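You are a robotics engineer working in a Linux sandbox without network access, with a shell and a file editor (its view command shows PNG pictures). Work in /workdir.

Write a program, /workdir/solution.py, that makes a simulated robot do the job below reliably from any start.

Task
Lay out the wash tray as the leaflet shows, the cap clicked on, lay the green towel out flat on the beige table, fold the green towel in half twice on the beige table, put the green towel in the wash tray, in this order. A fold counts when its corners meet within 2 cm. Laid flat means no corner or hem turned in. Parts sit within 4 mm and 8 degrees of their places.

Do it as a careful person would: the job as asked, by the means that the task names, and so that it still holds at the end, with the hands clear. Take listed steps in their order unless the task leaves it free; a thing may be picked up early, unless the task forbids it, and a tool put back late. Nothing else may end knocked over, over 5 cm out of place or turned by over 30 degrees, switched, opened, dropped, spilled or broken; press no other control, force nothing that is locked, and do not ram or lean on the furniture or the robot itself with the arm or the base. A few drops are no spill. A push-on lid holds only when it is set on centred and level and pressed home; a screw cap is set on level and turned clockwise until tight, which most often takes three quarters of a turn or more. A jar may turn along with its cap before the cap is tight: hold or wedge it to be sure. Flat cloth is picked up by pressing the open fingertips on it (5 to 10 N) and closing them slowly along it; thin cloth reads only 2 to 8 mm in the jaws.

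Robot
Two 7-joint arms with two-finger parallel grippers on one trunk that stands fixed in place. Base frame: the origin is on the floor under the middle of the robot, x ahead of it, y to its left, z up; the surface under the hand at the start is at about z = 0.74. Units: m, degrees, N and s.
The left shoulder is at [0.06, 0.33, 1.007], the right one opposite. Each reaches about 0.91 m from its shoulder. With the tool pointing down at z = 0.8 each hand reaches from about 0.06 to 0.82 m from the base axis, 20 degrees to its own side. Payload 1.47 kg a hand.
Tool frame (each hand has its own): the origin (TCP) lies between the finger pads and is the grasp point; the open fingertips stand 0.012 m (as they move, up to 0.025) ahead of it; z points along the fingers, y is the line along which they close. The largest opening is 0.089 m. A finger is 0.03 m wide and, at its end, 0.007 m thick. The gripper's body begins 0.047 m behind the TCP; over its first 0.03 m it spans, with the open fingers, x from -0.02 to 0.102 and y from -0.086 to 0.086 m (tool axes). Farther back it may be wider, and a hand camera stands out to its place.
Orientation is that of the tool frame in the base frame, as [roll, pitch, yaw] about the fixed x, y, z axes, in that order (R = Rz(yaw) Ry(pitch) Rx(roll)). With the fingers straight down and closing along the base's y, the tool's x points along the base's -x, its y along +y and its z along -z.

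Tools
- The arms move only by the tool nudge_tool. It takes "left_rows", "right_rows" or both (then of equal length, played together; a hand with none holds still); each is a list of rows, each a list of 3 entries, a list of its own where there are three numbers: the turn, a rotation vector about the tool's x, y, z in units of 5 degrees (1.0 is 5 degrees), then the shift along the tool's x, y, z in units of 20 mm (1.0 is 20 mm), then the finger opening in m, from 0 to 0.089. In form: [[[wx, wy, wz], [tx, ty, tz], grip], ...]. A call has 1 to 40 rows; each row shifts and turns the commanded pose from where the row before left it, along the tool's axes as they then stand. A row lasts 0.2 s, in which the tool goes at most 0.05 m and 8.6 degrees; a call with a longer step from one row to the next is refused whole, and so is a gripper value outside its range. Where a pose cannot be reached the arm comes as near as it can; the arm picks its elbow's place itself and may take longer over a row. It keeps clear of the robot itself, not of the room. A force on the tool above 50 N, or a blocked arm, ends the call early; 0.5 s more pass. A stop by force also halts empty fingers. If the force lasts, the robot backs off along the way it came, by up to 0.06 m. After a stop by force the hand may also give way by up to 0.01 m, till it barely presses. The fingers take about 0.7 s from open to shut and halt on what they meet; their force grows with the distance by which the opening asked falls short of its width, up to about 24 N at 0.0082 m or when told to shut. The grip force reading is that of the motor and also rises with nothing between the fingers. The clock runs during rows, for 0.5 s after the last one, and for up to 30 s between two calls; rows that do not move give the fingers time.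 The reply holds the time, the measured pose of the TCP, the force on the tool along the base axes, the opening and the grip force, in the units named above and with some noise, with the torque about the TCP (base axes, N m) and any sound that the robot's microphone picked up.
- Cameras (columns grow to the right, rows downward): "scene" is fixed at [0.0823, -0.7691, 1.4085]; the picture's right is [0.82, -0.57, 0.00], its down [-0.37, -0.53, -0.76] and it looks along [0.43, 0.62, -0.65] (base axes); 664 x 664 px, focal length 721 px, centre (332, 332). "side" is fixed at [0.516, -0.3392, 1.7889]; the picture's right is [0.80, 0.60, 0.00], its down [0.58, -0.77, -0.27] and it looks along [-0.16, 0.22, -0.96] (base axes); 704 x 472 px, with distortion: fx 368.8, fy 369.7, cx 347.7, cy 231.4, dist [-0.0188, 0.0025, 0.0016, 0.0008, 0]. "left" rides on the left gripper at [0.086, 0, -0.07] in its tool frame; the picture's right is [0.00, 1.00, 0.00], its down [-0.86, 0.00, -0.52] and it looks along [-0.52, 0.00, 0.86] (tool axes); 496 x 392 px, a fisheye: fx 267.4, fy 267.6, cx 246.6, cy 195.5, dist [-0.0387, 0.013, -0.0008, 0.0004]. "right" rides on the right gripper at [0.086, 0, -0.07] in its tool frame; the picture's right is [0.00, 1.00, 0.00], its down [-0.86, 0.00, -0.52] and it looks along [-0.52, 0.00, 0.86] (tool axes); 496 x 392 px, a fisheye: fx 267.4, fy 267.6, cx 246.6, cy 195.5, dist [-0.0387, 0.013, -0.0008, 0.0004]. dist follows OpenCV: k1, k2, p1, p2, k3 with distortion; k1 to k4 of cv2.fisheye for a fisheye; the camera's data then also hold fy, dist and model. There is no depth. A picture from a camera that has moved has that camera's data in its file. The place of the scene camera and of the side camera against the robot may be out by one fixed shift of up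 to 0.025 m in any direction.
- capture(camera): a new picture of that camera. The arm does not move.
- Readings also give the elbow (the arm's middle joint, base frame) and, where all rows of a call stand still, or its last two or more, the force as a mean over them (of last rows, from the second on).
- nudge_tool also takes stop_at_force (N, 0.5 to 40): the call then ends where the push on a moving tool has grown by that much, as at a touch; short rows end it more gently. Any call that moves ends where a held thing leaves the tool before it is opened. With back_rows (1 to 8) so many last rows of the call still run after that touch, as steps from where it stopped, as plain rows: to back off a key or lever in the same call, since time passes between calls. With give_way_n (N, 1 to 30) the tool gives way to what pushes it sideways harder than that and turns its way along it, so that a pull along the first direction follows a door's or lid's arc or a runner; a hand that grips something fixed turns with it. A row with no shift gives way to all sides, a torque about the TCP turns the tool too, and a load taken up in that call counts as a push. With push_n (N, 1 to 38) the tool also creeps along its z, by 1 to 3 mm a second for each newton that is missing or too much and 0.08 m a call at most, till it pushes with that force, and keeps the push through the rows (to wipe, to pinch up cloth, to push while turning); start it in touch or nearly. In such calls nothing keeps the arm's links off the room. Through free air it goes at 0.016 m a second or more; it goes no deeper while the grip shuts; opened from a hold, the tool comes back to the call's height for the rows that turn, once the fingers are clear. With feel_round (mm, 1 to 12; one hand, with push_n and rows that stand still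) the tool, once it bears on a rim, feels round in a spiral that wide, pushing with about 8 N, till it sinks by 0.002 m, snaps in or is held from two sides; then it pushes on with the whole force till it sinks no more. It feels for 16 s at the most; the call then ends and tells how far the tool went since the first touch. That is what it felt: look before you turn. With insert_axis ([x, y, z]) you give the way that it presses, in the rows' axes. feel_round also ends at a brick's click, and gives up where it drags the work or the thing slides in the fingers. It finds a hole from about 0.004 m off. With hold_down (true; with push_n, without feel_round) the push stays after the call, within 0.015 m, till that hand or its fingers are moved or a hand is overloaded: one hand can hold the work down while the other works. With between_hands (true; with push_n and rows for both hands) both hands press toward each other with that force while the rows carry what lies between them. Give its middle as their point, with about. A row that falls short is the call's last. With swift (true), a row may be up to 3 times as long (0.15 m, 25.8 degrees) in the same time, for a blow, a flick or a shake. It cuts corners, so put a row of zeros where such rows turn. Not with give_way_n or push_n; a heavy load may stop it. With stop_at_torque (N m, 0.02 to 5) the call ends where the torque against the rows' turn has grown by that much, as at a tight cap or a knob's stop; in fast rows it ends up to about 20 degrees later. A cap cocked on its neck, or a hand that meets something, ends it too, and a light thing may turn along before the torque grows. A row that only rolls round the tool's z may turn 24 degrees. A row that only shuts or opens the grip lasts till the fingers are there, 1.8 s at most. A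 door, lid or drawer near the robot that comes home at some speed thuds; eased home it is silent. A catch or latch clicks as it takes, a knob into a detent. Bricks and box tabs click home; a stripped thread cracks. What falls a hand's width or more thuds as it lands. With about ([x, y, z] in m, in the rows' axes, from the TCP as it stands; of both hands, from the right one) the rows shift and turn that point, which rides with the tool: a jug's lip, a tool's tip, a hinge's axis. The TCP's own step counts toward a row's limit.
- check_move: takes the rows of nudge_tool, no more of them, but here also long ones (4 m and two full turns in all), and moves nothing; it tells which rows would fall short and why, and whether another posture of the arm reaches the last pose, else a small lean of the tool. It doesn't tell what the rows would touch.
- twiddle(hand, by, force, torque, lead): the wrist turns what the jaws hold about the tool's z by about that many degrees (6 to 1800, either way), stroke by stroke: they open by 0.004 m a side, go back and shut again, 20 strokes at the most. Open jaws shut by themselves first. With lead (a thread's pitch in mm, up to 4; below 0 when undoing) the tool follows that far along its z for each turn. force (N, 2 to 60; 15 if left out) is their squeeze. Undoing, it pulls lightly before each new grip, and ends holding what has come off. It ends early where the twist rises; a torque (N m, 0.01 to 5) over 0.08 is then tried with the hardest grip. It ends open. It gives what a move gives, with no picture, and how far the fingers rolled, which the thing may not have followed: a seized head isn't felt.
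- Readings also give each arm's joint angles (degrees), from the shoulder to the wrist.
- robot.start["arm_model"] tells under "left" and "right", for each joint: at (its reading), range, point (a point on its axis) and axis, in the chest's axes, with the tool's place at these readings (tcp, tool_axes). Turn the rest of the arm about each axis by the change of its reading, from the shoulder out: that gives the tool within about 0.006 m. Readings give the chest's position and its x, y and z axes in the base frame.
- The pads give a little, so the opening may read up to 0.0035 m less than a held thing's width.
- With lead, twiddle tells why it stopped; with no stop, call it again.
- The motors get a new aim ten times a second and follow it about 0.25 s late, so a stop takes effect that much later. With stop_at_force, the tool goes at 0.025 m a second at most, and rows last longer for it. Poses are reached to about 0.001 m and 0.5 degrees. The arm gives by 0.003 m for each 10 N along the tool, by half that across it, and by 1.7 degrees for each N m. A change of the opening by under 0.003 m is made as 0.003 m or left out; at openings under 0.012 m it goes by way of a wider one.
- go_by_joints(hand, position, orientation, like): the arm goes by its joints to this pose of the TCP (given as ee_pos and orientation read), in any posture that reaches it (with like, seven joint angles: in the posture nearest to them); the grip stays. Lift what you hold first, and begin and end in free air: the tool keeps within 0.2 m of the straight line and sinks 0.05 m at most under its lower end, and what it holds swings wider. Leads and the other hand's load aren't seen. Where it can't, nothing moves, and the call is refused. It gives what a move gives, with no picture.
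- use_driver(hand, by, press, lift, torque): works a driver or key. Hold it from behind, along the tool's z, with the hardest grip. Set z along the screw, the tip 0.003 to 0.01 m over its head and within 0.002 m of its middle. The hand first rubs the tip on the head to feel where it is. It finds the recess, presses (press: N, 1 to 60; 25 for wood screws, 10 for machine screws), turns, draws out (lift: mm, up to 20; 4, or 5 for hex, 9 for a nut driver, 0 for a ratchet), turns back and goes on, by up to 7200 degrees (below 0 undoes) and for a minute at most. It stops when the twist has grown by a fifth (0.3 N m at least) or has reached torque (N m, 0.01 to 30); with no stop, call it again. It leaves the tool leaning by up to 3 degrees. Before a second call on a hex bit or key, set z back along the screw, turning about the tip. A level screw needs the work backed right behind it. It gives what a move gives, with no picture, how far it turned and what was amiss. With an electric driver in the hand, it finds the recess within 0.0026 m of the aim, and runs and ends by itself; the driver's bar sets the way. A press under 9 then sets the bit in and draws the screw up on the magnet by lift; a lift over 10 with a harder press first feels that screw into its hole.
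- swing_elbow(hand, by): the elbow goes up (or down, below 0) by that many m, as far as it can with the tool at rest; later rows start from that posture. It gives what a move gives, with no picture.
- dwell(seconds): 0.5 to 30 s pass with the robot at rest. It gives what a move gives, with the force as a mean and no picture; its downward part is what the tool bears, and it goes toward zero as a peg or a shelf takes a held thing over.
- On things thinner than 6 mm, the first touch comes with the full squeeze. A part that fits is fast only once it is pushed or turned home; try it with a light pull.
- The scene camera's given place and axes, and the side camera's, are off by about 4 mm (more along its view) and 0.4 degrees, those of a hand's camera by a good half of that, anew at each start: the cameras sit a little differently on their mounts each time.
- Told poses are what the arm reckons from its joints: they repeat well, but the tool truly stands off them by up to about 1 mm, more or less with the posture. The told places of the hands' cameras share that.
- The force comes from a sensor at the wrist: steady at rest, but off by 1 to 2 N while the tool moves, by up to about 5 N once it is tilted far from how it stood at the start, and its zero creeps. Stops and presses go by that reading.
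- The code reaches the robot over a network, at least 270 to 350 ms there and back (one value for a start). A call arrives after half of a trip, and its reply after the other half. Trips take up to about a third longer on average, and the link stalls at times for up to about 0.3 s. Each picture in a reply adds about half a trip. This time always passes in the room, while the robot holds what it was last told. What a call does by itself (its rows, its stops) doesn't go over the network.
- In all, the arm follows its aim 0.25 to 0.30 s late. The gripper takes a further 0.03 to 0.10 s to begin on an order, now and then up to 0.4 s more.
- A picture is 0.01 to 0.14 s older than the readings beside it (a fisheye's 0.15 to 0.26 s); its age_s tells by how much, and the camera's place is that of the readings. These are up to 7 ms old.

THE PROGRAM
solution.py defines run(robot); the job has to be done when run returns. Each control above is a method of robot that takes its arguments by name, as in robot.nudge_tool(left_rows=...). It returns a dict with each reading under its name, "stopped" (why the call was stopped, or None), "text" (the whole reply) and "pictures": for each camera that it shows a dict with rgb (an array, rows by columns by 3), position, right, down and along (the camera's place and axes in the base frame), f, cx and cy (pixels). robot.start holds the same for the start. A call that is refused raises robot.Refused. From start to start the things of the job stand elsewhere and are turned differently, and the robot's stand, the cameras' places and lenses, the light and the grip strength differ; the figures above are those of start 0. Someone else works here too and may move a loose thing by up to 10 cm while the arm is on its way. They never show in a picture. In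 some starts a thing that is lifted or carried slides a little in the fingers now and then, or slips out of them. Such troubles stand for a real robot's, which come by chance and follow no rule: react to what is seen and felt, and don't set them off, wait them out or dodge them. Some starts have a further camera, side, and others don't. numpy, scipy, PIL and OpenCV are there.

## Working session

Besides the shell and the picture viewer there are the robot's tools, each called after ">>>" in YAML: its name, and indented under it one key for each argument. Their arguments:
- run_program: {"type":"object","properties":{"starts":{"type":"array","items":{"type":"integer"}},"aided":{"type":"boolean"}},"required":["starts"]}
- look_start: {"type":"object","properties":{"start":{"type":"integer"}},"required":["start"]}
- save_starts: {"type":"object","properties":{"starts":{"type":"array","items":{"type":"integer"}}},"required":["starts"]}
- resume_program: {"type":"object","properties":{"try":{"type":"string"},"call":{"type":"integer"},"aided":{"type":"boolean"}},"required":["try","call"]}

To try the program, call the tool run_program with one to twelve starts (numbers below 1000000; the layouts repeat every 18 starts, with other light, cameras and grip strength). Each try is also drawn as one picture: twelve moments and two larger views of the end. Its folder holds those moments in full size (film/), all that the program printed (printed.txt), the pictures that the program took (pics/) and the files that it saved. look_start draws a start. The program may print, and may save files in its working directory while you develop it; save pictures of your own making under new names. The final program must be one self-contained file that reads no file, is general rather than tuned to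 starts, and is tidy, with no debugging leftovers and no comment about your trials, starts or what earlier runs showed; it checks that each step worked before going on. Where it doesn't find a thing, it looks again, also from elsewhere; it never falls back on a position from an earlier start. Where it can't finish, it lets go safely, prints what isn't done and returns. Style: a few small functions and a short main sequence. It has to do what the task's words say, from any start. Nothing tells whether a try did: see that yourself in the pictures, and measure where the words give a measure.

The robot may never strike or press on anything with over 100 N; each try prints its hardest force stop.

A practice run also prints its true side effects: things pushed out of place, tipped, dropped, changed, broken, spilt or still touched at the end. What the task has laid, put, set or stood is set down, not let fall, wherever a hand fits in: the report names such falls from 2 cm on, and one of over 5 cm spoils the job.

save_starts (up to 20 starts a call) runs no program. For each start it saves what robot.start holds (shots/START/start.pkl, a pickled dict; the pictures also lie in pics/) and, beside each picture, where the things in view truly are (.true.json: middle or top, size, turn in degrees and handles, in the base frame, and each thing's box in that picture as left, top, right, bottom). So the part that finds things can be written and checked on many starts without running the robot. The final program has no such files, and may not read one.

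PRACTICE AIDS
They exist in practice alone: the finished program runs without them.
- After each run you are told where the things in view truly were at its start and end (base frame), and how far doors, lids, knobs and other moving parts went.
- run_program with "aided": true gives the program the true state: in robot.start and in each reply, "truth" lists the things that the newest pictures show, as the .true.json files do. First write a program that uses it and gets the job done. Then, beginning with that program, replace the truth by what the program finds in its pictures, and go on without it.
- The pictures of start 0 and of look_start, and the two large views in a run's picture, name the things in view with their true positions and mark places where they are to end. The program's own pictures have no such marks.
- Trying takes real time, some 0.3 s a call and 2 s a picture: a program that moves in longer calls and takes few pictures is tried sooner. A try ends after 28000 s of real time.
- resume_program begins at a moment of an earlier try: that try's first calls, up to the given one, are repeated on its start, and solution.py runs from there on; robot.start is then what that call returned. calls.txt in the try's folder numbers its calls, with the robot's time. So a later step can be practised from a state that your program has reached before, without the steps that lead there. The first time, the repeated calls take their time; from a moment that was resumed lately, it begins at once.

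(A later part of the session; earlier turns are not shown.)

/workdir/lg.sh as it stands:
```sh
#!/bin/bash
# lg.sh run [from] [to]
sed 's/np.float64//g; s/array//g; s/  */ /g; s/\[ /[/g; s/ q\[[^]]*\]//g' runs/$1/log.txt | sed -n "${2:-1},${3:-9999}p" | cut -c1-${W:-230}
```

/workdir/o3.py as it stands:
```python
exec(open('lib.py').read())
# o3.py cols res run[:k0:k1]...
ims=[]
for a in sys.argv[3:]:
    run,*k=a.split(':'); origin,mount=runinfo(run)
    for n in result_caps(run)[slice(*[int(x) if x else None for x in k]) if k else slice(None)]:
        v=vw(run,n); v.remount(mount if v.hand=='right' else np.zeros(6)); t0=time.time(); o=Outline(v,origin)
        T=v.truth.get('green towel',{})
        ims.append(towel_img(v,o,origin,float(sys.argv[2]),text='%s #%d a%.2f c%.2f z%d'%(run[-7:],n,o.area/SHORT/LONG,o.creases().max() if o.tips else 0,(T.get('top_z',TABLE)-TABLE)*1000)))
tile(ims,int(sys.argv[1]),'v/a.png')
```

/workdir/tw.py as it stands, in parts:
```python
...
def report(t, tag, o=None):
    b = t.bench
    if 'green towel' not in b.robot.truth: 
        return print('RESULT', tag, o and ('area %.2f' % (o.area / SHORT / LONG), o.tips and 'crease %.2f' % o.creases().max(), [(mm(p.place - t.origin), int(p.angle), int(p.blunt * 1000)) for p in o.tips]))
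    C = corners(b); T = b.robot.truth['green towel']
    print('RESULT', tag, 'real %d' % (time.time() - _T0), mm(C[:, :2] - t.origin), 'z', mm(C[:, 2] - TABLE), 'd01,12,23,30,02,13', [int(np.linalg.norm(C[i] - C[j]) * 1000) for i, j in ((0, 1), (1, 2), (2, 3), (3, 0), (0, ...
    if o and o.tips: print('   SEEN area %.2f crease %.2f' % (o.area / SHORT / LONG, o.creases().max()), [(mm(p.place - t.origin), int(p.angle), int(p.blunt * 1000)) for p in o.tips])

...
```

>>> run_program:
  starts: [0,2,3,4,12,17]
  aided: true

```text
start 0: the program ran to its end; ended at 348 s after 125 calls; force stops 0; side effects: none; picture: runs/014_start0/film.png
truly, at the start (base frame, m): white soap dish middle [0.528, -0.166, 0.749], turned -150.0 degrees; pink soap middle [0.727, 0.026, 0.753], turned -154.0 degrees; orange hand scrubber middle [0.603, -0.041, 0.755], turned -97.0 degrees; yellow lotion bottle middle [0.631, 0.252, 0.793], turned -22.0 degrees; white push cap middle [0.737, -0.072, 0.751], turned 62.0 degrees; green towel middle [0.339, 0.038, 0.766], its own corners [[0.343, 0.023, 0.743], [0.319, -0.077, 0.755], [0.277, 0.118, 0.743], [0.441, 0.013, 0.753]], 23% lying open; beige table top [0.547, 0.183, 0.74], turned 90.0 degrees; wash tray top [0.351, -0.39, 0.746], turned 90.0 degrees; pink fridge bottle middle [0.445, 0.26, 0.815], turned 90.0 degrees; pink fridge bottle middle [0.54, 0.26, 0.815], turned 90.0 degrees; steel brush cup middle [0.35, 0.25, 0.77], turned -90.0 degrees; pink fridge bottle middle [0.54, 0.35, 0.815], turned 90.0 degrees; small yellow funnel middle [0.445, 0.35, 0.775], turned 90.0 degrees; short bottle brush middle [0.272, 0.295, 0.806], turned -90.0 degrees; small yellow funnel middle [0.35, 0.34, 0.775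], turned 90.0 degrees; black funnel peg middle [0.295, 0.425, 0.795], turned -90.0 degrees
truly, at the end (base frame, m): white soap dish middle [0.469, -0.184, 0.749], turned -150.0 degrees; pink soap middle [0.727, 0.026, 0.753], turned -154.0 degrees; orange hand scrubber middle [0.502, -0.396, 0.777], turned -90.0 degrees; yellow lotion bottle middle [0.631, 0.252, 0.793], turned -22.0 degrees; white push cap middle [0.737, -0.072, 0.751], turned 62.0 degrees; green towel middle [0.358, -0.034, 0.748], its own corners [[0.531, -0.088, 0.748], [0.366, -0.242, 0.743], [0.462, 0.018, 0.743], [0.271, 0.187, 0.747]], 57% lying open; beige table top [0.547, 0.183, 0.74], turned 90.0 degrees; wash tray top [0.351, -0.39, 0.746], turned 90.0 degrees; pink fridge bottle middle [0.445, 0.26, 0.815], turned 90.0 degrees; black funnel peg middle [0.295, 0.425, 0.795], turned -90.0 degrees; pink fridge bottle middle [0.54, 0.35, 0.815], turned 90.0 degrees; black funnel peg middle [0.295, 0.48, 0.795], turned -90.0 degrees; small yellow funnel middle [0.35, 0.34, 0.775], turned 90.0 degrees; short bottle brush middle [0.272, 0.295, 0.806], turned -90.0 degrees; white bottle peg middle [0.295, 0.54, 0.803], turned -90.0 degrees; small yellow funnel middle [0.445, 0.35, 0.775], turned 90.0 degrees

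start 2: the program ran to its end; ended at 378 s after 132 calls; force stops 0; side effects: none; picture: runs/014_start2/film.png
truly, at the start (base frame, m): white soap dish middle [0.517, -0.094, 0.749], turned 129.0 degrees; pink soap middle [0.63, -0.05, 0.753], turned -67.0 degrees; orange hand scrubber middle [0.719, 0.065, 0.755], turned -66.0 degrees; yellow lotion bottle middle [0.665, 0.193, 0.793], turned -108.0 degrees; white push cap middle [0.628, -0.159, 0.751], turned -112.0 degrees; green towel middle [0.395, 0.036, 0.763], its own corners [[0.404, 0.023, 0.743], [0.356, -0.074, 0.751], [0.348, 0.12, 0.743], [0.509, -0.004, 0.744]], 24% lying open; beige table top [0.547, 0.183, 0.74], turned 90.0 degrees; wash tray top [0.351, -0.39, 0.746], turned 90.0 degrees; pink fridge bottle middle [0.445, 0.26, 0.815], turned 90.0 degrees; pink fridge bottle middle [0.54, 0.26, 0.815], turned 90.0 degrees; steel brush cup middle [0.35, 0.25, 0.77], turned -90.0 degrees; pink fridge bottle middle [0.54, 0.35, 0.815], turned 90.0 degrees; small yellow funnel middle [0.445, 0.35, 0.775], turned 90.0 degrees; short bottle brush middle [0.272, 0.295, 0.806], turned -90.0 degrees; small yellow funnel middle [0.35, 0.34, 0.775], turned 90.0 degrees; wash tray middle [0.395, -0.39, 0.754], turned -90.0 degrees
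truly, at the end (base frame, m): white soap dish middle [0.501, -0.305, 0.769], turned 90.0 degrees; pink soap middle [0.63, -0.05, 0.753], turned -67.0 degrees; orange hand scrubber middle [0.719, 0.065, 0.755], turned -66.0 degrees; yellow lotion bottle middle [0.665, 0.193, 0.793], turned -108.0 degrees; white push cap middle [0.628, -0.159, 0.751], turned -112.0 degrees; green towel middle [0.382, 0.061, 0.761], its own corners [[0.378, 0.062, 0.779], [0.266, 0.088, 0.787], [0.448, -0.015, 0.744], [0.293, 0.132, 0.743]], 25% lying open; beige table top [0.547, 0.183, 0.74], turned 90.0 degrees; wash tray top [0.351, -0.39, 0.746], turned 90.0 degrees; pink fridge bottle middle [0.445, 0.26, 0.815], turned 90.0 degrees; black funnel peg middle [0.295, 0.425, 0.795], turned -90.0 degrees; pink fridge bottle middle [0.54, 0.35, 0.815], turned 90.0 degrees; black funnel peg middle [0.295, 0.48, 0.795], turned -90.0 degrees; small yellow funnel middle [0.35, 0.34, 0.775], turned 90.0 degrees; short bottle brush middle [0.272, 0.295, 0.806], turned -90.0 degrees; white bottle peg middle [0.295, 0.54, 0.803], turned -90.0 degrees; small yellow funnel middle [0.445, 0.35, 0.775], turned 90.0 degrees

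start 3: the program ran to its end; ended at 296 s after 117 calls; force stops 0; side effects: none; picture: runs/014_start3/film.png
truly, at the start (base frame, m): white soap dish middle [0.62, -0.194, 0.749], turned -97.0 degrees; pink soap middle [0.65, -0.037, 0.753], turned 96.0 degrees; orange hand scrubber middle [0.65, 0.084, 0.755], turned 80.0 degrees; yellow lotion bottle middle [0.758, 0.059, 0.793], turned 175.0 degrees; white push cap middle [0.547, -0.138, 0.751], turned -34.0 degrees; green towel middle [0.368, 0.038, 0.763], its own corners [[0.359, 0.021, 0.743], [0.316, -0.07, 0.749], [0.361, 0.155, 0.746], [0.468, -0.001, 0.743]], 25% lying open; beige table top [0.547, 0.183, 0.74], turned 90.0 degrees; wash tray top [0.351, -0.39, 0.746], turned 90.0 degrees; pink fridge bottle middle [0.445, 0.26, 0.815], turned 90.0 degrees; pink fridge bottle middle [0.54, 0.26, 0.815], turned 90.0 degrees; pink fridge bottle middle [0.54, 0.35, 0.815], turned 90.0 degrees; steel brush cup middle [0.35, 0.25, 0.77], turned -90.0 degrees; small yellow funnel middle [0.445, 0.35, 0.775], turned 90.0 degrees; small yellow funnel middle [0.35, 0.34, 0.775], turned 90.0 degrees; short bottle brush middle [0.272, 0.295, 0.806], turned -90.0 degrees; wash tray middle [0.395, -0.39, 0.754], turned -90.0 degrees
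truly, at the end (base frame, m): white soap dish middle [0.5, -0.305, 0.769], turned -90.0 degrees; pink soap middle [0.65, -0.037, 0.753], turned 96.0 degrees; orange hand scrubber middle [0.65, 0.084, 0.755], turned 80.0 degrees; yellow lotion bottle middle [0.758, 0.059, 0.793], turned 175.0 degrees; white push cap middle [0.504, -0.482, 0.759], turned 0.0 degrees; green towel middle [0.381, -0.005, 0.752], its own corners [[0.315, 0.147, 0.753], [0.492, 0.101, 0.745], [0.489, -0.163, 0.743], [0.435, -0.152, 0.744]], 43% lying open; beige table top [0.547, 0.183, 0.74], turned 90.0 degrees; wash tray top [0.351, -0.39, 0.746], turned 90.0 degrees; pink fridge bottle middle [0.445, 0.26, 0.815], turned 90.0 degrees; black funnel peg middle [0.295, 0.425, 0.795], turned -90.0 degrees; pink fridge bottle middle [0.54, 0.35, 0.815], turned 90.0 degrees; black funnel peg middle [0.295, 0.48, 0.795], turned -90.0 degrees; small yellow funnel middle [0.35, 0.34, 0.775], turned 90.0 degrees; short bottle brush middle [0.272, 0.295, 0.806], turned -90.0 degrees; white bottle peg middle [0.295, 0.54, 0.803], turned -90.0 degrees; small yellow funnel middle [0.445, 0.35, 0.775], turned 90.0 degrees

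start 4: the program ran to its end; ended at 355 s after 130 calls; force stops 0; side effects: none; picture: runs/014_start4/film.png
truly, at the start (base frame, m): white soap dish middle [0.57, -0.219, 0.749], turned 161.0 degrees; pink soap middle [0.862, -0.022, 0.753], turned -93.0 degrees; orange hand scrubber middle [0.654, 0.01, 0.755], turned -104.0 degrees; yellow lotion bottle middle [0.757, 0.058, 0.793], turned 47.0 degrees; white push cap middle [0.711, -0.078, 0.751], turned -62.0 degrees; green towel middle [0.445, -0.024, 0.761], its own corners [[0.448, -0.047, 0.743], [0.383, -0.134, 0.751], [0.428, 0.036, 0.743], [0.564, -0.083, 0.749]], 27% lying open; beige table top [0.647, 0.133, 0.74], turned 90.0 degrees; wash tray top [0.451, -0.44, 0.746], turned 90.0 degrees; wash tray middle [0.495, -0.44, 0.754], turned -90.0 degrees; pink fridge bottle middle [0.545, 0.21, 0.815], turned 90.0 degrees; short bottle brush middle [0.372, 0.245, 0.806], turned -90.0 degrees; steel brush cup middle [0.45, 0.2, 0.77], turned -90.0 degrees; small yellow funnel middle [0.45, 0.29, 0.775], turned 90.0 degrees; pink fridge bottle middle [0.64, 0.21, 0.815], turned 90.0 degrees; black funnel peg middle [0.395, 0.375, 0.795], turned -90.0 degrees; small yellow funnel middle [0.545, 0.3, 0.775], turned 90.0 degrees
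truly, at the end (base frame, m): white soap dish middle [0.601, -0.355, 0.769], turned -90.0 degrees; pink soap middle [0.862, -0.022, 0.753], turned -93.0 degrees; orange hand scrubber middle [0.715, 0.043, 0.755], turned -105.0 degrees; yellow lotion bottle middle [0.768, 0.073, 0.793], turned 57.0 degrees; white push cap middle [0.602, -0.532, 0.759], turned 180.0 degrees; green towel middle [0.437, 0.008, 0.76], its own corners [[0.38, -0.11, 0.748], [0.505, 0.092, 0.748], [0.52, 0.04, 0.762], [0.357, -0.026, 0.744]], 28% lying open; beige table top [0.647, 0.133, 0.74], turned 90.0 degrees; wash tray top [0.452, -0.441, 0.746], turned 90.0 degrees; black funnel peg middle [0.395, 0.375, 0.795], turned -90.0 degrees; black funnel peg middle [0.395, 0.43, 0.795], turned -90.0 degrees; white bottle peg middle [0.395, 0.49, 0.803], turned -90.0 degrees; white bottle peg middle [0.395, 0.555, 0.803], turned -90.0 degrees; short bottle brush middle [0.372, 0.245, 0.806], turned -90.0 degrees; peg strip middle [0.395, 0.5, 0.75], turned -90.0 degrees; small yellow funnel middle [0.45, 0.29, 0.775], turned 90.0 degrees; pink fridge bottle middle [0.545, 0.21, 0.815], turned 90.0 degrees

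start 12: the program ran to its end; ended at 386 s after 148 calls; force stops 0; side effects: none; picture: runs/014_start12/film.png
truly, at the start (base frame, m): white soap dish middle [0.538, 0.004, 0.749], turned -165.0 degrees; pink soap middle [0.68, 0.043, 0.753], turned -38.0 degrees; orange hand scrubber middle [0.556, 0.261, 0.755], turned 130.0 degrees; yellow lotion bottle middle [0.675, 0.171, 0.793], turned 89.0 degrees; white push cap middle [0.758, 0.261, 0.751], turned 71.0 degrees; green towel middle [0.426, 0.104, 0.764], its own corners [[0.425, 0.089, 0.743], [0.364, 0.004, 0.754], [0.385, 0.215, 0.743], [0.53, 0.055, 0.747]], 25% lying open; beige table top [0.597, 0.283, 0.74], turned 90.0 degrees; wash tray top [0.401, -0.29, 0.746], turned 90.0 degrees; pink fridge bottle middle [0.495, 0.36, 0.815], turned 90.0 degrees; pink fridge bottle middle [0.59, 0.36, 0.815], turned 90.0 degrees; steel brush cup middle [0.4, 0.35, 0.77], turned -90.0 degrees; pink fridge bottle middle [0.59, 0.45, 0.815], turned 90.0 degrees; short bottle brush middle [0.322, 0.395, 0.806], turned -90.0 degrees; small yellow funnel middle [0.4, 0.44, 0.775], turned 90.0 degrees; small yellow funnel middle [0.495, 0.45, 0.775], turned 90.0 degrees; wash tray middle [0.445, -0.29, 0.754], turned -90.0 degrees
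truly, at the end (base frame, m): white soap dish middle [0.551, -0.205, 0.769], turned -90.0 degrees; pink soap middle [0.68, 0.043, 0.753], turned -38.0 degrees; orange hand scrubber middle [0.745, 0.468, 0.755], turned 130.0 degrees; yellow lotion bottle middle [0.694, 0.151, 0.793], turned 75.0 degrees; white push cap middle [0.758, 0.261, 0.751], turned 71.0 degrees; green towel middle [0.429, 0.079, 0.743], its own corners [[0.313, 0.274, 0.743], [0.575, 0.268, 0.743], [0.565, -0.109, 0.746], [0.296, -0.119, 0.743]], 95% lying open; beige table top [0.597, 0.283, 0.74], turned 90.0 degrees; wash tray top [0.401, -0.29, 0.746], turned 90.0 degrees; pink fridge bottle middle [0.495, 0.36, 0.815], turned 90.0 degrees; short bottle brush middle [0.322, 0.395, 0.806], turned -90.0 degrees; steel brush cup middle [0.4, 0.35, 0.77], turned -90.0 degrees; small yellow funnel middle [0.4, 0.44, 0.775], turned 90.0 degrees; black funnel peg middle [0.345, 0.525, 0.795], turned -90.0 degrees; pink fridge bottle middle [0.59, 0.36, 0.815], turned 90.0 degrees; pink fridge bottle middle [0.59, 0.45, 0.815], turned 90.0 degrees; small yellow funnel middle [0.495, 0.45, 0.775], turned 90.0 degrees

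start 17: the program ran to its end; ended at 349 s after 123 calls; force stops 0; side effects: none; picture: runs/014_start17/film.png
truly, at the start (base frame, m): white soap dish middle [0.477, -0.015, 0.749], turned 143.0 degrees; pink soap middle [0.659, 0.322, 0.753], turned 48.0 degrees; orange hand scrubber middle [0.592, 0.107, 0.755], turned -120.0 degrees; yellow lotion bottle middle [0.744, 0.092, 0.793], turned -112.0 degrees; white push cap middle [0.56, 0.208, 0.751], turned -164.0 degrees; green towel middle [0.33, 0.128, 0.762], its own corners [[0.323, 0.107, 0.743], [0.254, 0.036, 0.751], [0.342, 0.224, 0.743], [0.435, 0.051, 0.744]], 26% lying open; beige table top [0.547, 0.282, 0.74], turned 90.0 degrees; wash tray top [0.351, -0.29, 0.746], turned 90.0 degrees; pink fridge bottle middle [0.54, 0.36, 0.815], turned 90.0 degrees; pink fridge bottle middle [0.54, 0.45, 0.815], turned 90.0 degrees; pink fridge bottle middle [0.445, 0.36, 0.815], turned 90.0 degrees; small yellow funnel middle [0.445, 0.45, 0.775], turned 90.0 degrees; wash tray middle [0.395, -0.29, 0.754], turned -90.0 degrees; steel brush cup middle [0.35, 0.35, 0.77], turned -90.0 degrees; small yellow funnel middle [0.35, 0.44, 0.775], turned 90.0 degrees; wash tray leaflet middle [0.749, -0.245, 0.873], turned -90.0 degrees
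truly, at the end (base frame, m): white soap dish middle [0.5, -0.205, 0.769], turned -90.0 degrees; pink soap middle [0.659, 0.322, 0.753], turned 48.0 degrees; orange hand scrubber middle [0.499, -0.3, 0.773], turned -91.0 degrees; yellow lotion bottle middle [0.744, 0.092, 0.793], turned -112.0 degrees; white push cap middle [0.692, 0.47, 0.751], turned -164.0 degrees; green towel middle [0.424, 0.158, 0.76], its own corners [[0.343, 0.046, 0.743], [0.474, 0.261, 0.743], [0.436, 0.228, 0.75], [0.339, 0.122, 0.743]], 27% lying open; beige table top [0.547, 0.282, 0.74], turned 90.0 degrees; wash tray top [0.351, -0.29, 0.746], turned 90.0 degrees; pink fridge bottle middle [0.445, 0.36, 0.815], turned 90.0 degrees; pink fridge bottle middle [0.54, 0.36, 0.815], turned 90.0 degrees; pink fridge bottle middle [0.54, 0.45, 0.815], turned 90.0 degrees; short bottle brush middle [0.272, 0.395, 0.806], turned -90.0 degrees; steel brush cup middle [0.35, 0.35, 0.77], turned -90.0 degrees; small yellow funnel middle [0.35, 0.44, 0.775], turned 90.0 degrees; black funnel peg middle [0.295, 0.525, 0.795], turned -90.0 degrees; small yellow funnel middle [0.445, 0.45, 0.775], turned 90.0 degrees
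```

```bash
cd /workdir; for s in 0 2 3 4 12 17; do echo == $s; W=190 ./lg.sh 014_start$s | grep "RESULT\|span\|^tail\|open_out\|left the tool\|Error\|Failed\|LAB" | sed 's/d01,12,23,30,02,13//; s/STOP stopped.*hand)/SLIP/' | cut -c1-170; done; python3 o3.py 6 0.0025 014_start{0,2,3,4,12,17}:0:6 && echo ok
```

```text
== 0
RESULT spread real 148 [[-52, 413], [-76, 313], [-118, 508], [46, 403]] z [3, 15, 3, 13]  [103, 199, 194, 99, 115, 151] 75 0.23
open_out left [-0.0817 0.3145] 73.7238733643515 (0, ([0.3131, -0.051 ]), (90.87541824570337))
tail (([-0.1221, 0.3041]), (108.4713580946687), (-102.02872197284091))
RESULT spread real 399 [[34, 523], [80, 486], [-22, 438], [-164, 346]] z [7, 3, 3, 3]  [59, 112, 169, 265, 101, 281] 59 0.35
open_out left [0.0659 0.3601] 93.56111371247387 (0, ([0.4488, -0.0151]), (129.76914368080932))
tail (([-0.0185, 0.3484]), (93.07131363709622), (-109.17672890552889))
RESULT spread real 663 [[-65, 412], [-26, 406], [-118, 457], [-17, 345]] z [7, 18, 5, 12]  [40, 105, 150, 82, 69, 61] 67 0.24
open_out left [-0.1144 0.5253] 84.4293531497997 (0, ([0.297 , 0.1213]), (139.22726477686933))
tail (([-0.0327, 0.4125]), (74.37544269169796), (-72.46056091845912))
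RESULT spread real 899 [[7, 433], [-62, 465], [26, 460], [-58, 493]] z [34, 12, 29, 3]  [79, 89, 93, 93, 33, 29] 73 0.23
open_out left [-0.0545 0.4994] 94.28247166173674 (0, ([0.3523, 0.0942]), (127.52176793186295))
tail (([0.0048, 0.2805]), (101.01671796018958), (-111.94848042846377))
span 0.4258001174260054
RESULT spread real 1192 [[136, 302], [-29, 148], [67, 408], [-124, 577]] z [8, 3, 3, 7]  [225, 277, 255, 378, 126, 439] 37 0.57
 if time.time() - _T0 > 1000 and b.robot.truth['green towel']['lies_open'] < 0.9: raise Failed('time')
<run_path>.Failed: time
== 2
RESULT spread real 132 [[8, 413], [-40, 316], [-48, 510], [113, 386]] z [3, 11, 3, 4]  [108, 194, 203, 108, 112, 168] 76 0.24
open_out left [-0.0377 0.3201] 71.0546977751731 (0, ([0.3596, -0.0444]), (-93.69701484751172))
tail (([-0.1071, 0.3036]), (90.54515970446816), (-128.7275940717022))
RESULT spread real 380 [[46, 478], [82, 501], [-57, 474], [-109, 303]] z [6, 23, 3, 3]  [45, 143, 178, 233, 103, 275] 65 0.37
open_out left [-0.109 0.3038] 91.25599052926357 (0, ([0.2988, -0.0706]), (-128.20664134649542))
tail (([-0.1063, 0.2963]), (84.9556600701172), (-125.62922516736123))
RESULT spread real 510 [[46, 478], [82, 501], [-57, 473], [-108, 294]] z [6, 23, 3, 3]  [45, 143, 186, 239, 103, 281] 65 0.36
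open_out left [-0.1068 0.2956] 81.1198986810493 (0, ([0.3023, -0.0766]), (-127.49891369910725))
 #83 221.3 (7.5) nudge l [0.2937, -0.0867, 0.8422] F[0.1, 0.0, -0.3] g0.0/17 SLIP: the held thing left the tool; the commanded pose is now the measured one
RESULT spread real 640 [[45, 479], [82, 502], [-57, 471], [-106, 288]] z [6, 21, 3, 3]  [46, 143, 189, 243, 102, 285] 65 0.37
open_out left [0.1027 0.3836] 95.29133390529496 (0, ([0.4852, 0.0073]), (133.91807671193936))
tail (([-0.011 , 0.3184]), (83.5050187290366), (-73.44992690433784))
RESULT spread real 920 [[-66, 401], [-30, 398], [-102, 528], [-26, 316]] z [25, 16, 3, 3]  [37, 149, 225, 96, 133, 83] 52 0.32
open_out left [-0.168 0.4582] 52.892735466918985 (0, ([0.2531, 0.0634]), (168.965138945296))
tail (([0.0621, 0.3828]), (57.03533893791285), (-44.7347528531409))
RESULT spread real 1180 [[-18, 452], [-130, 478], [52, 375], [-103, 522]] z [39, 47, 4, 3]  [115, 213, 213, 115, 109, 67] 69 0.25
 if time.time() - _T0 > 1000 and b.robot.truth['green towel']['lies_open'] < 0.9: raise Failed('time')
<run_path>.Failed: time
== 3
RESULT spread real 159 [[-37, 411], [-80, 320], [-35, 545], [72, 389]] z [3, 9, 6, 3]  [100, 229, 189, 111, 134, 167] 65 0.25
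open_out left [-0.0872 0.3225] 61.16720816029674 (0, ([0.316 , -0.0426]), (-107.13734024573893))
tail (([-0.0775, 0.2625]), (85.04783588498961), (-103.78160650973093))
RESULT spread real 462 [[32, 515], [41, 511], [-31, 490], [-82, 262]] z [9, 32, 3, 5]  [25, 80, 233, 277, 68, 279] 67 0.35
RESULT spread real 525 [[33, 515], [40, 510], [-33, 487], [-70, 258]] z [9, 33, 3, 6]  [25, 82, 231, 276, 71, 276] 67 0.36
open_out left [0.0594 0.5538] 85.4215011241345 (0, ([0.4392, 0.15 ]), (41.42022351829994))
tail (([-0.0529, 0.2484]), (79.69734145742267), (-84.61001599790562))
span 0.3959008209135212
RESULT spread real 867 [[-88, 533], [90, 497], [-54, 204], [3, 215]] z [12, 5, 3, 3]  [181, 326, 58, 330, 330, 295] 30 0.57
RESULT spread real 1024 [[-81, 537], [96, 491], [93, 227], [39, 238]] z [13, 5, 3, 4]  [183, 264, 55, 322, 355, 259] 48 0.43
 if time.time() - _T0 > 1000 and b.robot.truth['green towel']['lies_open'] < 0.9: raise Failed('time')
<run_path>.Failed: time
== 4
RESULT spread real 191 [[-48, 393], [-113, 306], [-68, 476], [68, 357]] z [3, 11, 3, 9]  [108, 176, 180, 121, 85, 188] 63 0.27
open_out left [0.0671 0.3585] 48.834050260715706 (0, ([0.5491, -0.0596]), (122.58840294029791))
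 #56 129.1 (13.7) nudge l [0.5071, -0.1249, 1.0135] F[-0.5, 0.0, 0.1] g0.0/2 SLIP: the held thing left the tool; the commanded pose is now the measured one
RESULT spread real 276 [[-37, 370], [-130, 315], [16, 399], [16, 233]] z [3, 15, 6, 3]  [108, 168, 166, 146, 60, 167] 63 0.29
open_out left [-0.1356 0.3145] 56.971233120830874 (0, ([0.3779, -0.1063]), (-132.45786964030424))
tail (([-0.1067, 0.2893]), (83.48007795313501), (-129.78338914846543))
RESULT spread real 595 [[-49, 477], [82, 476], [-106, 477], [-103, 284]] z [19, 3, 3, 3]  [131, 188, 193, 201, 59, 266] 74 0.3
open_out left [0.0868 0.3949] 95.34547681457836 (0, ([0.5669, -0.0349]), (147.56730396363827))
tail (([-0.1404, 0.276 ]), (90.27585235331831), (-92.33846505744235))
RESULT spread real 914 [[-92, 422], [-60, 439], [-128, 508], [-136, 272]] z [19, 45, 3, 4]  [44, 105, 236, 157, 94, 188] 45 0.33
open_out left [-0.031 0.5596] 84.81146728645886 (0, ([0.4591, 0.0993]), (73.66493848448111))
tail (([-0.094 , 0.3388]), (84.87637431073375), (-118.22317064890022))
RESULT spread real 1135 [[-116, 330], [9, 532], [24, 480], [-139, 414]] z [8, 8, 22, 4]  [237, 55, 176, 87, 205, 189] 70 0.28
 if time.time() - _T0 > 1000 and b.robot.truth['green towel']['lies_open'] < 0.9: raise Failed('time')
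<run_path>.Failed: time
== 12
RESULT spread real 166 [[-21, 380], [-82, 295], [-61, 506], [84, 346]] z [3, 14, 3, 7]  [105, 212, 215, 110, 132, 173] 73 0.25
open_out left [-0.082 0.2968] 73.66120252856969 (0, ([0.3722, 0.0288]), (-110.57389959958047))
tail (([-0.1666, 0.2824]), (90.66987631330446), (-136.4675189797021))
RESULT spread real 536 [[-54, 474], [68, 481], [-87, 438], [-165, 277]] z [18, 18, 3, 3]  [122, 161, 178, 226, 51, 310] 55 0.38
open_out left [0.0709 0.4835] 58.77851445689487 (0, ([0.4965, 0.1758]), (39.94640164595457))
tail (([-0.0182, 0.2761]), (88.88584076948094), (-60.60553676641151))
span 0.4302000929799993
RESULT spread real 955 [[29, 414], [-151, 588], [83, 289], [-120, 135]] z [8, 13, 9, 43]  [250, 379, 257, 318, 136, 455] 43 0.58
span 0.3560007303363295
RESULT spread real 1201 [[-132, 565], [129, 558], [120, 182], [-151, 172]] z [3, 3, 6, 3]  [261, 376, 271, 393, 458, 476] 10 0.94
RESULT lab real 1207 [[-132, 565], [129, 558], [120, 182], [-151, 172]] z [3, 3, 6, 3]  [261, 376, 271, 393, 458, 476] 10 0.94
RESULT fold1 real 1381 [[-133, 565], [129, 559], [119, 182], [-150, 172]] z [3, 3, 6, 3]  [262, 377, 269, 393, 458, 477] 10 0.95
== 17
RESULT spread real 196 [[-72, 398], [-141, 327], [-53, 515], [40, 342]] z [3, 11, 3, 4]  [99, 207, 196, 125, 118, 181] 74 0.26
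open_out left [-0.149 0.3274] 76.1910933522103 (0, ([0.2578, 0.0567]), (-119.58135062607063))
tail (([-0.0865, 0.3049]), (90.49690552694138), (-134.65550570294218))
RESULT spread real 450 [[11, 456], [77, 492], [-55, 480], [-80, 297]] z [20, 9, 3, 3]  [75, 132, 184, 183, 72, 250] 68 0.28
open_out left [0.1273 0.4083] 74.63635142756104 (0, ([0.5013, 0.1284]), (151.90041625699197))
tail (([-0.0466, 0.2901]), (90.57326392798224), (-88.35893431768825))
RESULT spread real 806 [[-57, 418], [113, 390], [-85, 515], [-44, 290]] z [13, 17, 3, 3]  [172, 234, 228, 129, 101, 186] 50 0.38
open_out left [0.1142 0.391 ] 70.79064109960639 (0, ([0.4905, 0.1168]), (138.03022288438632))
RESULT spread real 899 [[-57, 417], [105, 378], [-85, 515], [-44, 290]] z [14, 6, 3, 3]  [166, 234, 228, 128, 102, 173] 50 0.39
open_out left [0.0548 0.5655] 78.24251224987073 (0, ([0.4361, 0.2559]), (52.92380674933222))
tail (([-0.0441, 0.3382]), (86.23805807813702), (-99.35433904075866))
RESULT spread real 1122 [[-52, 337], [79, 552], [41, 519], [-56, 413]] z [3, 3, 10, 3]  [251, 50, 143, 76, 204, 193] 87 0.27
 if time.time() - _T0 > 1000 and b.robot.truth['green towel']['lies_open'] < 0.9: raise Failed('time')
<run_path>.Failed: time
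ok
```

View /workdir/v/a.png

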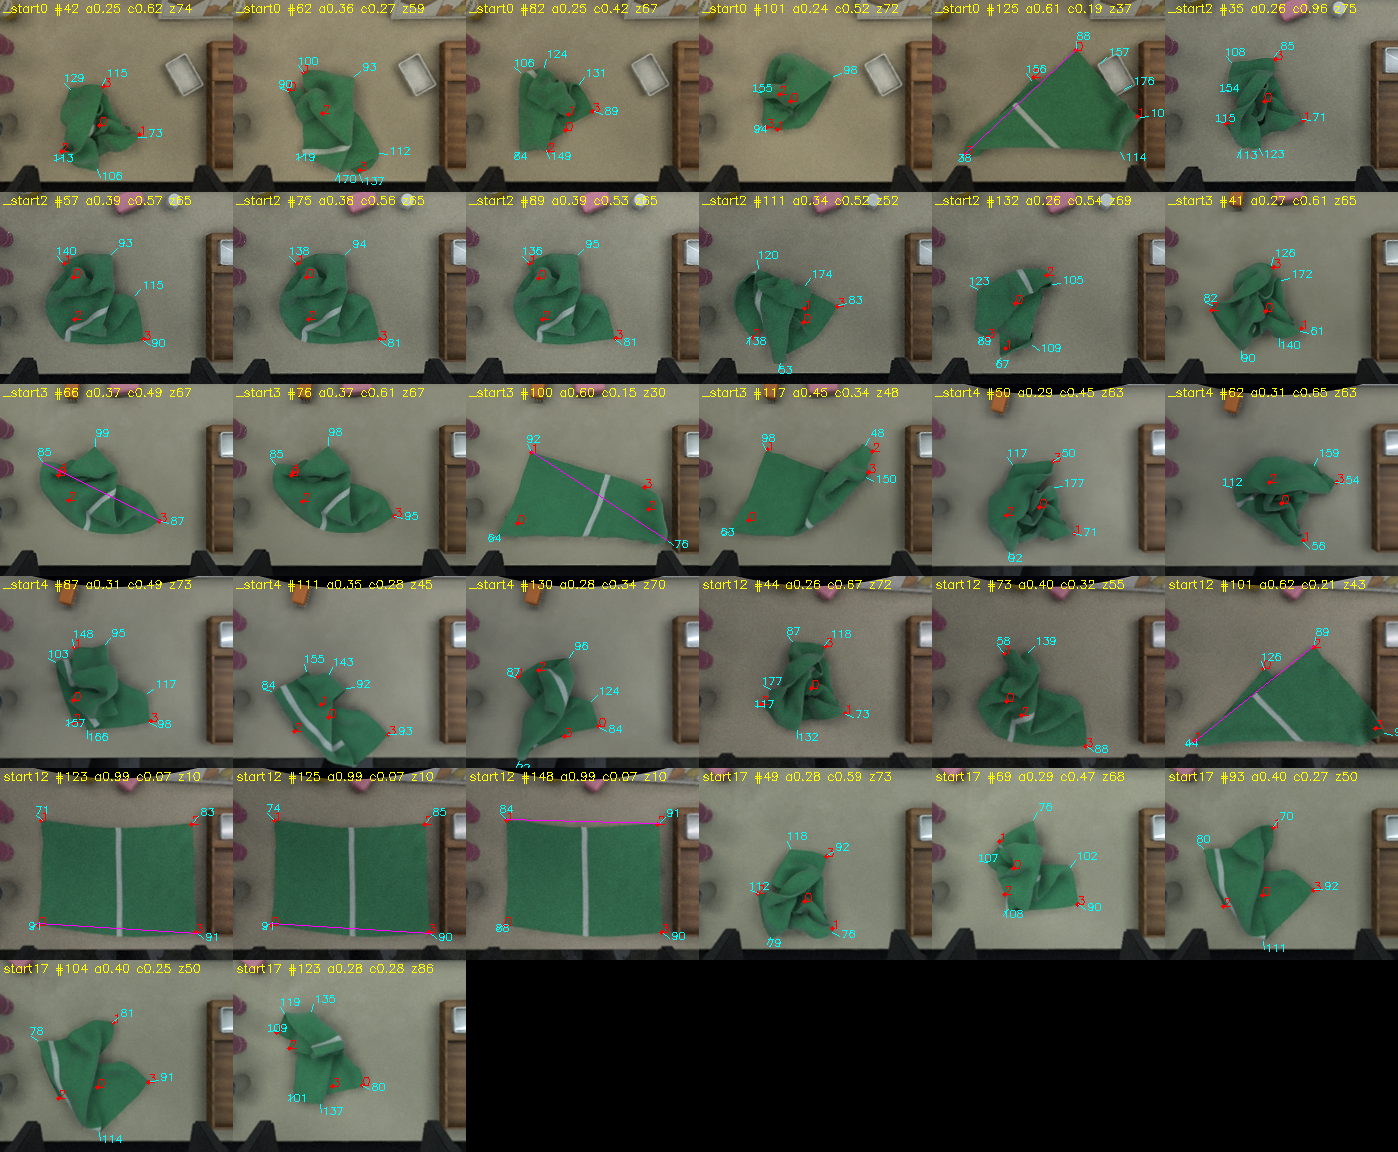

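```bash
cd /workdir; W=200 ./lg.sh 014_start12 | awk '/RESULT/{n++} n==1' | cut -c1-200 | head -40; echo; W=200 ./lg.sh 014_start12 | awk '/RESULT lab/{n++} n==1' | head -50
```

```text
RESULT spread real 166 [[-21, 380], [-82, 295], [-61, 506], [84, 346]] z [3, 14, 3, 7] d01,12,23,30,02,13 [105, 212, 215, 110, 132, 173] 73 0.25
 SEEN area 0.26 crease 0.67 [([-125, 414], 132, 24), ([-84, 294], 73, 3), ([87, 348], 118, 12), ([96, 426], 87, 9), ([-24, 483], 179, 620), ([-64, 501], 117, 1)]
open_out left [-0.082 0.2968] 73.66120252856969 (0, ([0.3722, 0.0288]), (-110.57389959958047))
 #45 102.3 (7.8) go_by r [0.3602, -0.4002, 1.1007] F[-0.2, 0.2, 0.2] g88.4/0 
 #46 108.8 (10.0) go_by l [0.3722, 0.0283, 1.0098] F[-0.2, -0.2, 0.2] g43.7/0 
 #47 110.8 (4.5) nudge l [0.3727, 0.0289, 0.8001] F[0.1, -0.3, 0.5] g40.3/0 
 #48 113.0 (9.9) nudge {'stop_at_force': 3} l [0.3728, 0.0281, 0.7788] F[-0.2, -0.5, 2.4] g40.8/0 STOP
 TRUE towel [[0.424, 0.089, 0.743], [0.355, 0.005, 0.75], [0.385, 0.215, 0.743], [0.53, 0.055, 0.747]] 0.813 0.25 
 #49 114.4 (5.7) nudge {'push_n': 7} l [0.3729, 0.0282, 0.7771] F[-0.56, -0.27, 3.67] g40.8/1 
 TRUE towel [[0.424, 0.089, 0.743], [0.355, 0.005, 0.749], [0.385, 0.215, 0.743], [0.53, 0.055, 0.747]] 0.813 0.25 
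 #50 116.7 (12.8) nudge {'push_n': 7} l [0.3728, 0.0275, 0.777] F[-1.24, 0.14, 6.55] g16.1/7 
 TRUE towel [[0.424, 0.088, 0.743], [0.356, 0.005, 0.751], [0.385, 0.215, 0.743], [0.53, 0.055, 0.747]] 0.813 0.24 
 #51 118.7 (13.2) nudge l [0.3726, 0.0273, 0.7775] F[-1.18, -0.01, 6.89] g9.1/28 
 TRUE towel [[0.426, 0.085, 0.743], [0.359, 0.002, 0.75], [0.385, 0.215, 0.743], [0.53, 0.055, 0.747]] 0.812 0.24 
 #52 127.8 (52.2) nudge l [0.3361, 0.1933, 1.0106] F[0.1, 0.2, 0.1] g6.5/23 
 TRUE towel [[0.34, 0.139, 0.847], [0.338, 0.223, 0.983], [0.359, 0.147, 0.743], [0.279, -0.011, 0.743]] 1.007 0.27 
 #53 129.6 (10.0) nudge l [0.3363, 0.2799, 0.9354] F[-0.3, 0.3, 0.1] g6.5/22 
 TRUE towel [[0.373, 0.249, 0.771], [0.338, 0.315, 0.915], [0.359, 0.148, 0.743], [0.28, -0.011, 0.743]] 0.93 0.36 
 #54 134.9 (24.3) go_by r [0.3856, -0.0705, 1.011] F[0.3, -0.1, 0.1] g88.4/0 
 TRUE towel [[0.37, 0.246, 0.771], [0.338, 0.314, 0.915], [0.359, 0.148, 0.743], [0.28, -0.011, 0.743]] 0.93 0.36 
 #55 136.0 (5.6) nudge r [0.3856, -0.0713, 0.9895] F[0.4, -0.4, 0.0] g88.4/0 
 #56 capture right real 326 took 3.4
 TRUE towel [[0.37, 0.247, 0.771], [0.338, 0.314, 0.915], [0.359, 0.148, 0.743], [0.28, -0.011, 0.743]] 0.93 0.36 
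tail (([-0.1666, 0.2824]), (90.66987631330446), (-136.4675189797021))
 #57 138.7 (9.3) nudge r [0.3855, -0.0717, 1.0098] F[0.3, -0.2, 0.0] g88.4/0 
 TRUE towel [[0.369, 0.246, 0.771], [0.338, 0.314, 0.915], [0.359, 0.148, 0.743], [0.28, -0.011, 0.743]] 0.93 0.36 
 #58 140.7 (9.0) go_by r [0.2931, 0.0053, 1.0101] F[-0.1, -0.3, 0.3] g88.4/0 
 TRUE towel [[0.369, 0.247, 0.771], [0.338, 0.315, 0.915], [0.359, 0.148, 0.743], [0.28, -0.011, 0.743]] 0.93 0.36 
 #59 142.7 (8.7) nudge r [0.2938, 0.0048, 0.7998] F[-0.3, 0.0, 0.2] g40.0/0 
 #60 145.2 (12.2) nudge {'stop_at_force': 3} r [0.294, 0.005, 0.7678] F[0.4, 0.1, 2.2] g40.3/0 STOP
 TRUE towel [[0.37, 0.247, 0.771], [0.338, 0.315, 0.915], [0.359, 0.148, 0.743], [0.28, -0.01, 0.743]] 0.93 0.36 
 #61 146.7 (6.0) nudge {'push_n': 7} r [0.2937, 0.005, 0.7668] F[-0.46, -1.07, 5.32] g40.3/0 
 #62 149.6 (14.0) nudge {'push_n': 7} r [0.2943, 0.0058, 0.768] F[0.0, -0.42, 7.27] g14.0/1 
 TRUE towel [[0.364, 0.248, 0.769], [0.338, 0.315, 0.915], [0.359, 0.148, 0.743], [0.278, -0.012, 0.743]] 0.93 0.35 
 #63 156.4 (35.4) nudge r [0.2942, 0.0058, 0.7679] F[0.11, -0.54, 6.81] g0.0/10 
 TRUE towel [[0.358, 0.267, 0.765], [0.338, 0.315, 0.915], [0.359, 0.149, 0.743], [0.276, -0.012, 0.742]] 0.93 0.36 
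 #64 158.8 (12.8) nudge r [0.2941, 0.0061, 0.7685] F[-0.24, -0.24, 1.37] g40.0/0 
 TRUE towel [[0.359, 0.267, 0.766], [0.338, 0.315, 0.915], [0.36, 0.149, 0.743], [0.282, -0.013, 0.743]] 0.93 0.39 
 #65 160.9 (10.5) nudge r [0.2934, 0.0055, 1.0059] F[-0.1, -0.2, -0.2] g40.0/0 
 TRUE towel [[0.358, 0.266, 0.766], [0.338, 0.315, 0.915], [0.36, 0.149, 0.743], [0.282, -0.014, 0.743]] 0.93 0.39 

RESULT lab real 1207 [[-132, 565], [129, 558], [120, 182], [-151, 172]] z [3, 3, 6, 3] d01,12,23,30,02,13 [261, 376, 271, 393, 458, 476] 10 0.94
 SEEN area 0.99 crease 0.07 [([-153, 167], 90, 5), ([124, 179], 85, 4), ([134, 561], 74, 6), ([-129, 569], 91, 3)]
 #126 335.0 (6.6) go_by r [0.5564, -0.0947, 1.0092] F[-0.1, -0.3, 0.2] g88.4/0 
 #127 337.0 (3.4) nudge r [0.5568, -0.0956, 0.8014] F[0.4, -0.1, 0.7] g20.3/0 
 #128 339.7 (6.5) nudge {'stop_at_force': 3} r [0.5556, -0.0945, 0.7688] F[0.1, -0.3, 2.1] g20.3/0 STOP
 TRUE towel [[0.314, 0.274, 0.743], [0.575, 0.267, 0.743], [0.566, -0.109, 0.742], [0.295, -0.119, 0.743]] 0.75 0.94 
 #129 342.5 (10.2) go_by l [0.5638, 0.2533, 1.01] F[-0.3, 0.0, 0.4] g45.2/0 
 #130 344.5 (7.6) nudge l [0.5636, 0.254, 0.8006] F[-0.2, -0.3, 1.0] g20.3/0 
 #131 347.1 (11.4) nudge {'stop_at_force': 3} l [0.5638, 0.2538, 0.772] F[0.0, -0.6, 2.7] g20.0/0 STOP
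 TRUE towel [[0.314, 0.274, 0.743], [0.577, 0.268, 0.742], [0.566, -0.109, 0.742], [0.295, -0.119, 0.743]] 0.75 0.95 
 #132 348.4 (5.2) nudge {'push_n': 7} r [0.5556, -0.0946, 0.7681] F[-1.03, -0.48, 4.01] g20.3/1 
 TRUE towel [[0.314, 0.274, 0.743], [0.576, 0.268, 0.741], [0.566, -0.109, 0.741], [0.295, -0.119, 0.743]] 0.75 0.95 
 #133 350.4 (8.8) nudge {'push_n': 7} r [0.5521, -0.0939, 0.768] F[1.2, -0.2, 5.9] g12.0/0 
 TRUE towel [[0.314, 0.274, 0.743], [0.576, 0.268, 0.741], [0.563, -0.109, 0.741], [0.296, -0.119, 0.743]] 0.751 0.95 
 #134 352.4 (9.4) nudge r [0.5498, -0.0939, 0.7673] F[-0.3, 0.0, 5.8] g0.0/23 
 TRUE towel [[0.313, 0.274, 0.743], [0.576, 0.268, 0.741], [0.564, -0.108, 0.742], [0.296, -0.119, 0.743]] 0.748 0.95 
 #135 353.9 (7.6) nudge {'push_n': 7} l [0.5633, 0.254, 0.7713] F[-0.78, -0.04, 5.0] g20.0/0 
 #136 356.5 (14.3) nudge {'push_n': 7} l [0.5594, 0.2543, 0.7714] F[1.3, -0.2, 6.7] g14.0/0 
 TRUE towel [[0.313, 0.274, 0.743], [0.572, 0.268, 0.741], [0.564, -0.108, 0.742], [0.296, -0.119, 0.743]] 0.748 0.94 
 #137 362.9 (33.8) nudge l [0.5573, 0.2545, 0.7707] F[0.8, -0.6, 5.7] g0.0/9 
 TRUE towel [[0.313, 0.274, 0.743], [0.572, 0.268, 0.742], [0.564, -0.108, 0.742], [0.296, -0.119, 0.743]] 0.748 0.95 
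PINCHED [[-133, 565], [126, 559], [118, 183], [-150, 172]]
 #138 368.2 (15.2) nudge l [0.3294, 0.2595, 0.7752] F[-0.2, 0.0, 0.3] g0.0/9 r [0.308, -0.1097, 0.7763] F[0.0, -0.5, 0.4] g0.0/23 
 TRUE towel [[0.313, 0.274, 0.743], [0.575, 0.268, 0.743], [0.565, -0.109, 0.746], [0.296, -0.119, 0.743]] 0.75 0.95 
HELD [[-133, 565, 3], [129, 559, 3], [119, 182, 6], [-150, 172, 3]] {'right': [-137, 183], 'left': [-115, 551]}
 #139 capture right real 1351 took 3.5
 #140 capture left real 1354 took 3.1
 #141 371.9 (4.7) nudge l [0.3295, 0.2596, 0.7752] F[-0.29, 0.18, 0.14] g24.7/0 r [0.3083, -0.1097, 0.7765] F[0.02, -0.48, 0.47] g24.7/0 
 #142 373.4 (3.1) nudge l [0.3171, 0.26, 0.7949] F[-0.5, 0.0, 0.1] g24.7/0 r [0.2957, -0.1081, 0.7963] F[-0.4, -0.2, 0.3] g24.7/0 
 #143 375.1 (2.4) nudge l [0.3173, 0.2599, 0.7953] F[-0.16, -0.27, 0.12] g24.7/0 r [0.296, -0.108, 0.7963] F[-0.33, -0.32, 0.29] g24.7/0 
 #144 377.4 (2.9) nudge l [0.3168, 0.2598, 1.0098] F[-0.1, 0.0, -0.4] g24.7/0 r [0.2956, -0.1082, 1.01] F[-0.3, -0.2, 0.4] g24.7/0 
 #145 380.0 (4.1) go_by l [0.3604, 0.4002, 1.1001] F[-0.2, 0.1, -0.1] g24.7/0 
 #146 383.3 (4.0) go_by r [0.3857, 0.0795, 1.0797] F[0.5, -0.6, 0.0] g24.7/0 
 #147 385.0 (3.5) nudge r [0.3858, 0.0787, 1.0802] F[0.4, -0.5, 0.5] g88.9/0 
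 #148 capture right real 1381 took 2.3
RESULT fold1 real 1381 [[-133, 565], [129, 559], [119, 182], [-150, 172]] z [3, 3, 6, 3] d01,12,23,30,02,13 [262, 377, 269, 393, 458, 477] 10 0.95
 SEEN area 0.99 crease 0.07 [([-152, 167], 90, 5), ([122, 177], 91, 4), ([132, 561], 84, 4), ([-132, 568], 88, 5)]
```

```bash
cd /workdir; for s in 0 2 3 4 12 17; do echo == $s; W=200 ./lg.sh 014_start$s | grep -v TRUE | awk '/^tail|^open_out|^lay_by/{tag=$1} /stop_at_force.: 3/{n=(('$s'==2||'$s'==12)?3:1); z=$0; sub(/.*\} /,"",z); next} n>0{n--; if(n==0){l=$0; sub(/\].*F/,"] F",l); print tag, "|", z, "|", l}}' | sed 's/\[0\.[0-9]*, -\?0\.[0-9]*, /[/g; s/STOP//; s/nudge//' | cut -c1-150; done
```

```text
== 0
open_out | l [0.776] F[2.0] g40.0/1  |  #47 104.0 (26.3)  l [0.7775] F[-0.2, 0.3, 2.3] g7.6/23 
open_out | l [0.7705] F[1.8] g38.9/0  |  #67 169.6 (20.1)  l [0.7717] F[-0.1, -0.2, 2.8] g10.9/24 
open_out | l [0.771] F[1.8] g38.4/0  |  #87 234.0 (27.1)  l [0.7727] F[2.3] g9.2/24 
open_out | l [0.7704] F[3.0] g38.9/1  |  #106 292.7 (22.5)  l [0.7712] F[2.9] g11.2/24 
tail | r [0.7696] F[-0.2, 0.2, 2.4] g40.0/0  |  #115 320.0 (24.7)  r [0.771] F[1.6] g4.5/15 
== 2
open_out | l [0.7739] F[-0.3, -0.5, 1.9] g40.0/0  |  #42 94.8 (7.6)  l [0.7733] F[-0.08, -0.26, 6.22] g13.3/22 
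open_out | l [0.7679] F[3.1] g39.1/1  |  #64 164.6 (29.5)  l [0.7681] F[6.14] g5.2/2 
open_out | l [0.7681] F[-0.4, 0.6, 2.1] g39.1/0  |  #82 219.9 (36.0)  l [0.7678] F[-0.28, -0.28, 7.03] g5.5/3 
open_out | l [0.7703] F[2.0] g39.1/0  |  #96 265.6 (36.9)  l [0.7699] F[-0.46, -0.85, 6.98] g8.4/10 
open_out | l [0.7718] F[2.7] g38.9/0  |  #118 337.4 (37.8)  l [0.7707] F[0.79, 1.12, 5.77] g8.7/7 
== 3
open_out | l [0.7737] F[-0.1, -0.4, 2.1] g39.5/1  |  #46 107.5 (20.3)  l [0.7751] F[2.4] g14.0/26 
tail | r [0.7682] F[-0.2, 0.0, 2.4] g39.5/0  |  #56 136.8 (21.7)  r [0.7692] F[1.9] g1.0/1 
lay_by | r [0.7682] F[-0.2, 0.3, 2.2] g39.9/1  |  #70 171.9 (16.6)  r [0.7693] F[-0.7, 0.4, 2.5] g0.7/2 
open_out | l [0.7694] F[2.4] g39.5/0  |  #81 200.1 (25.9)  l [0.7717] F[1.0, 0.4, 5.3] g8.4/15 
tail | r [0.7715] F[-0.4, 0.1, 1.7] g39.5/0  |  #90 228.4 (26.3)  r [0.7732] F[-0.1, 0.4, 1.8] g7.7/11 
lay_by | r [0.7694] F[-0.4, 0.1, 2.2] g39.5/1  |  #104 266.4 (14.0)  r [0.7704] F[-0.7, 0.1, 1.2] g6.3/14 
lay_by | l [0.7686] F[2.2] g39.2/0  |  #108 278.0 (15.8)  l [0.7692] F[2.4] g0.7/1 
== 4
open_out | l [0.77] F[2.6] g38.4/0  |  #55 126.1 (17.9)  l [0.7705] F[-0.3, -0.6, 1.8] g2.7/12 
open_out | l [0.7757] F[-0.4, -0.1, 2.6] g39.1/0  |  #67 167.2 (23.7)  l [0.7764] F[0.6] g9.5/26 
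tail | r [0.7689] F[1.7] g39.4/0  |  #77 195.4 (24.0)  r [0.7697] F[1.3] g0.0/10 
open_out | l [0.7702] F[-0.2, 0.2, 2.3] g39.4/0  |  #92 238.2 (22.4)  l [0.7714] F[-0.1, 0.0, 1.3] g6.1/14 
tail | r [0.7685] F[1.7] g39.4/0  |  #101 270.0 (46.0)  r [0.7697] F[1.5] g0.0/14 
open_out | l [0.77] F[3.0] g38.8/0  |  #116 314.1 (21.6)  l [0.7712] F[-0.5, -0.3, 3.5] g6.8/19 
== 12
open_out | l [0.7788] F[-0.2, -0.5, 2.4] g40.8/0  |  #51 118.7 (13.2)  l [0.7775] F[-1.18, -0.01, 6.89] g9.1/28 
tail | r [0.7678] F[2.2] g40.3/0  |  #63 156.4 (35.4)  r [0.7679] F[6.81] g0.0/10 
open_out | l [0.7755] F[2.5] g39.5/0  |  #80 207.7 (41.7)  l [0.7748] F[1.43, -1.22, 6.96] g7.5/3 
tail | r [0.7699] F[2.4] g39.5/0  |  #91 239.1 (13.3)  r [0.7697] F[6.27] g5.2/17 
lay_by | r [0.7675] F[2.0] g39.5/0  |  #107 287.4 (8.2)  r [0.7672] F[-0.2, -2.2, 6.9] g5.2/6 
lay_by | l [0.7657] F[-1.2, -0.2, 2.0] g39.3/0  |  #113 300.8 (8.5)  l [0.7663] F[-2.6, -0.5, 6.3] g4.4/28 
lay_by | l [0.772] F[2.7] g20.0/0  |  #134 352.4 (9.4)  r [0.7673] F[-0.3, 0.0, 5.8] g0.0/23 
== 17
open_out | l [0.77] F[1.7] g39.1/0  |  #54 131.2 (17.9)  l [0.7713] F[1.5] g7.9/28 
open_out | l [0.7714] F[1.7] g39.1/0  |  #74 192.6 (24.5)  l [0.7723] F[0.1, -1.0, 2.2] g5.3/24 
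tail | r [0.7683] F[1.4] g40.3/1  |  #83 220.7 (19.3)  r [0.7693] F[1.4] g0.0/5 
open_out | l [0.7686] F[1.2] g38.9/0  |  #98 273.0 (18.8)  l [0.7694] F[1.2] g0.0/7 
open_out | l [0.7684] F[1.3] g39.1/0  |  #109 307.3 (21.2)  l [0.769] F[1.4] g7.7/6 
```

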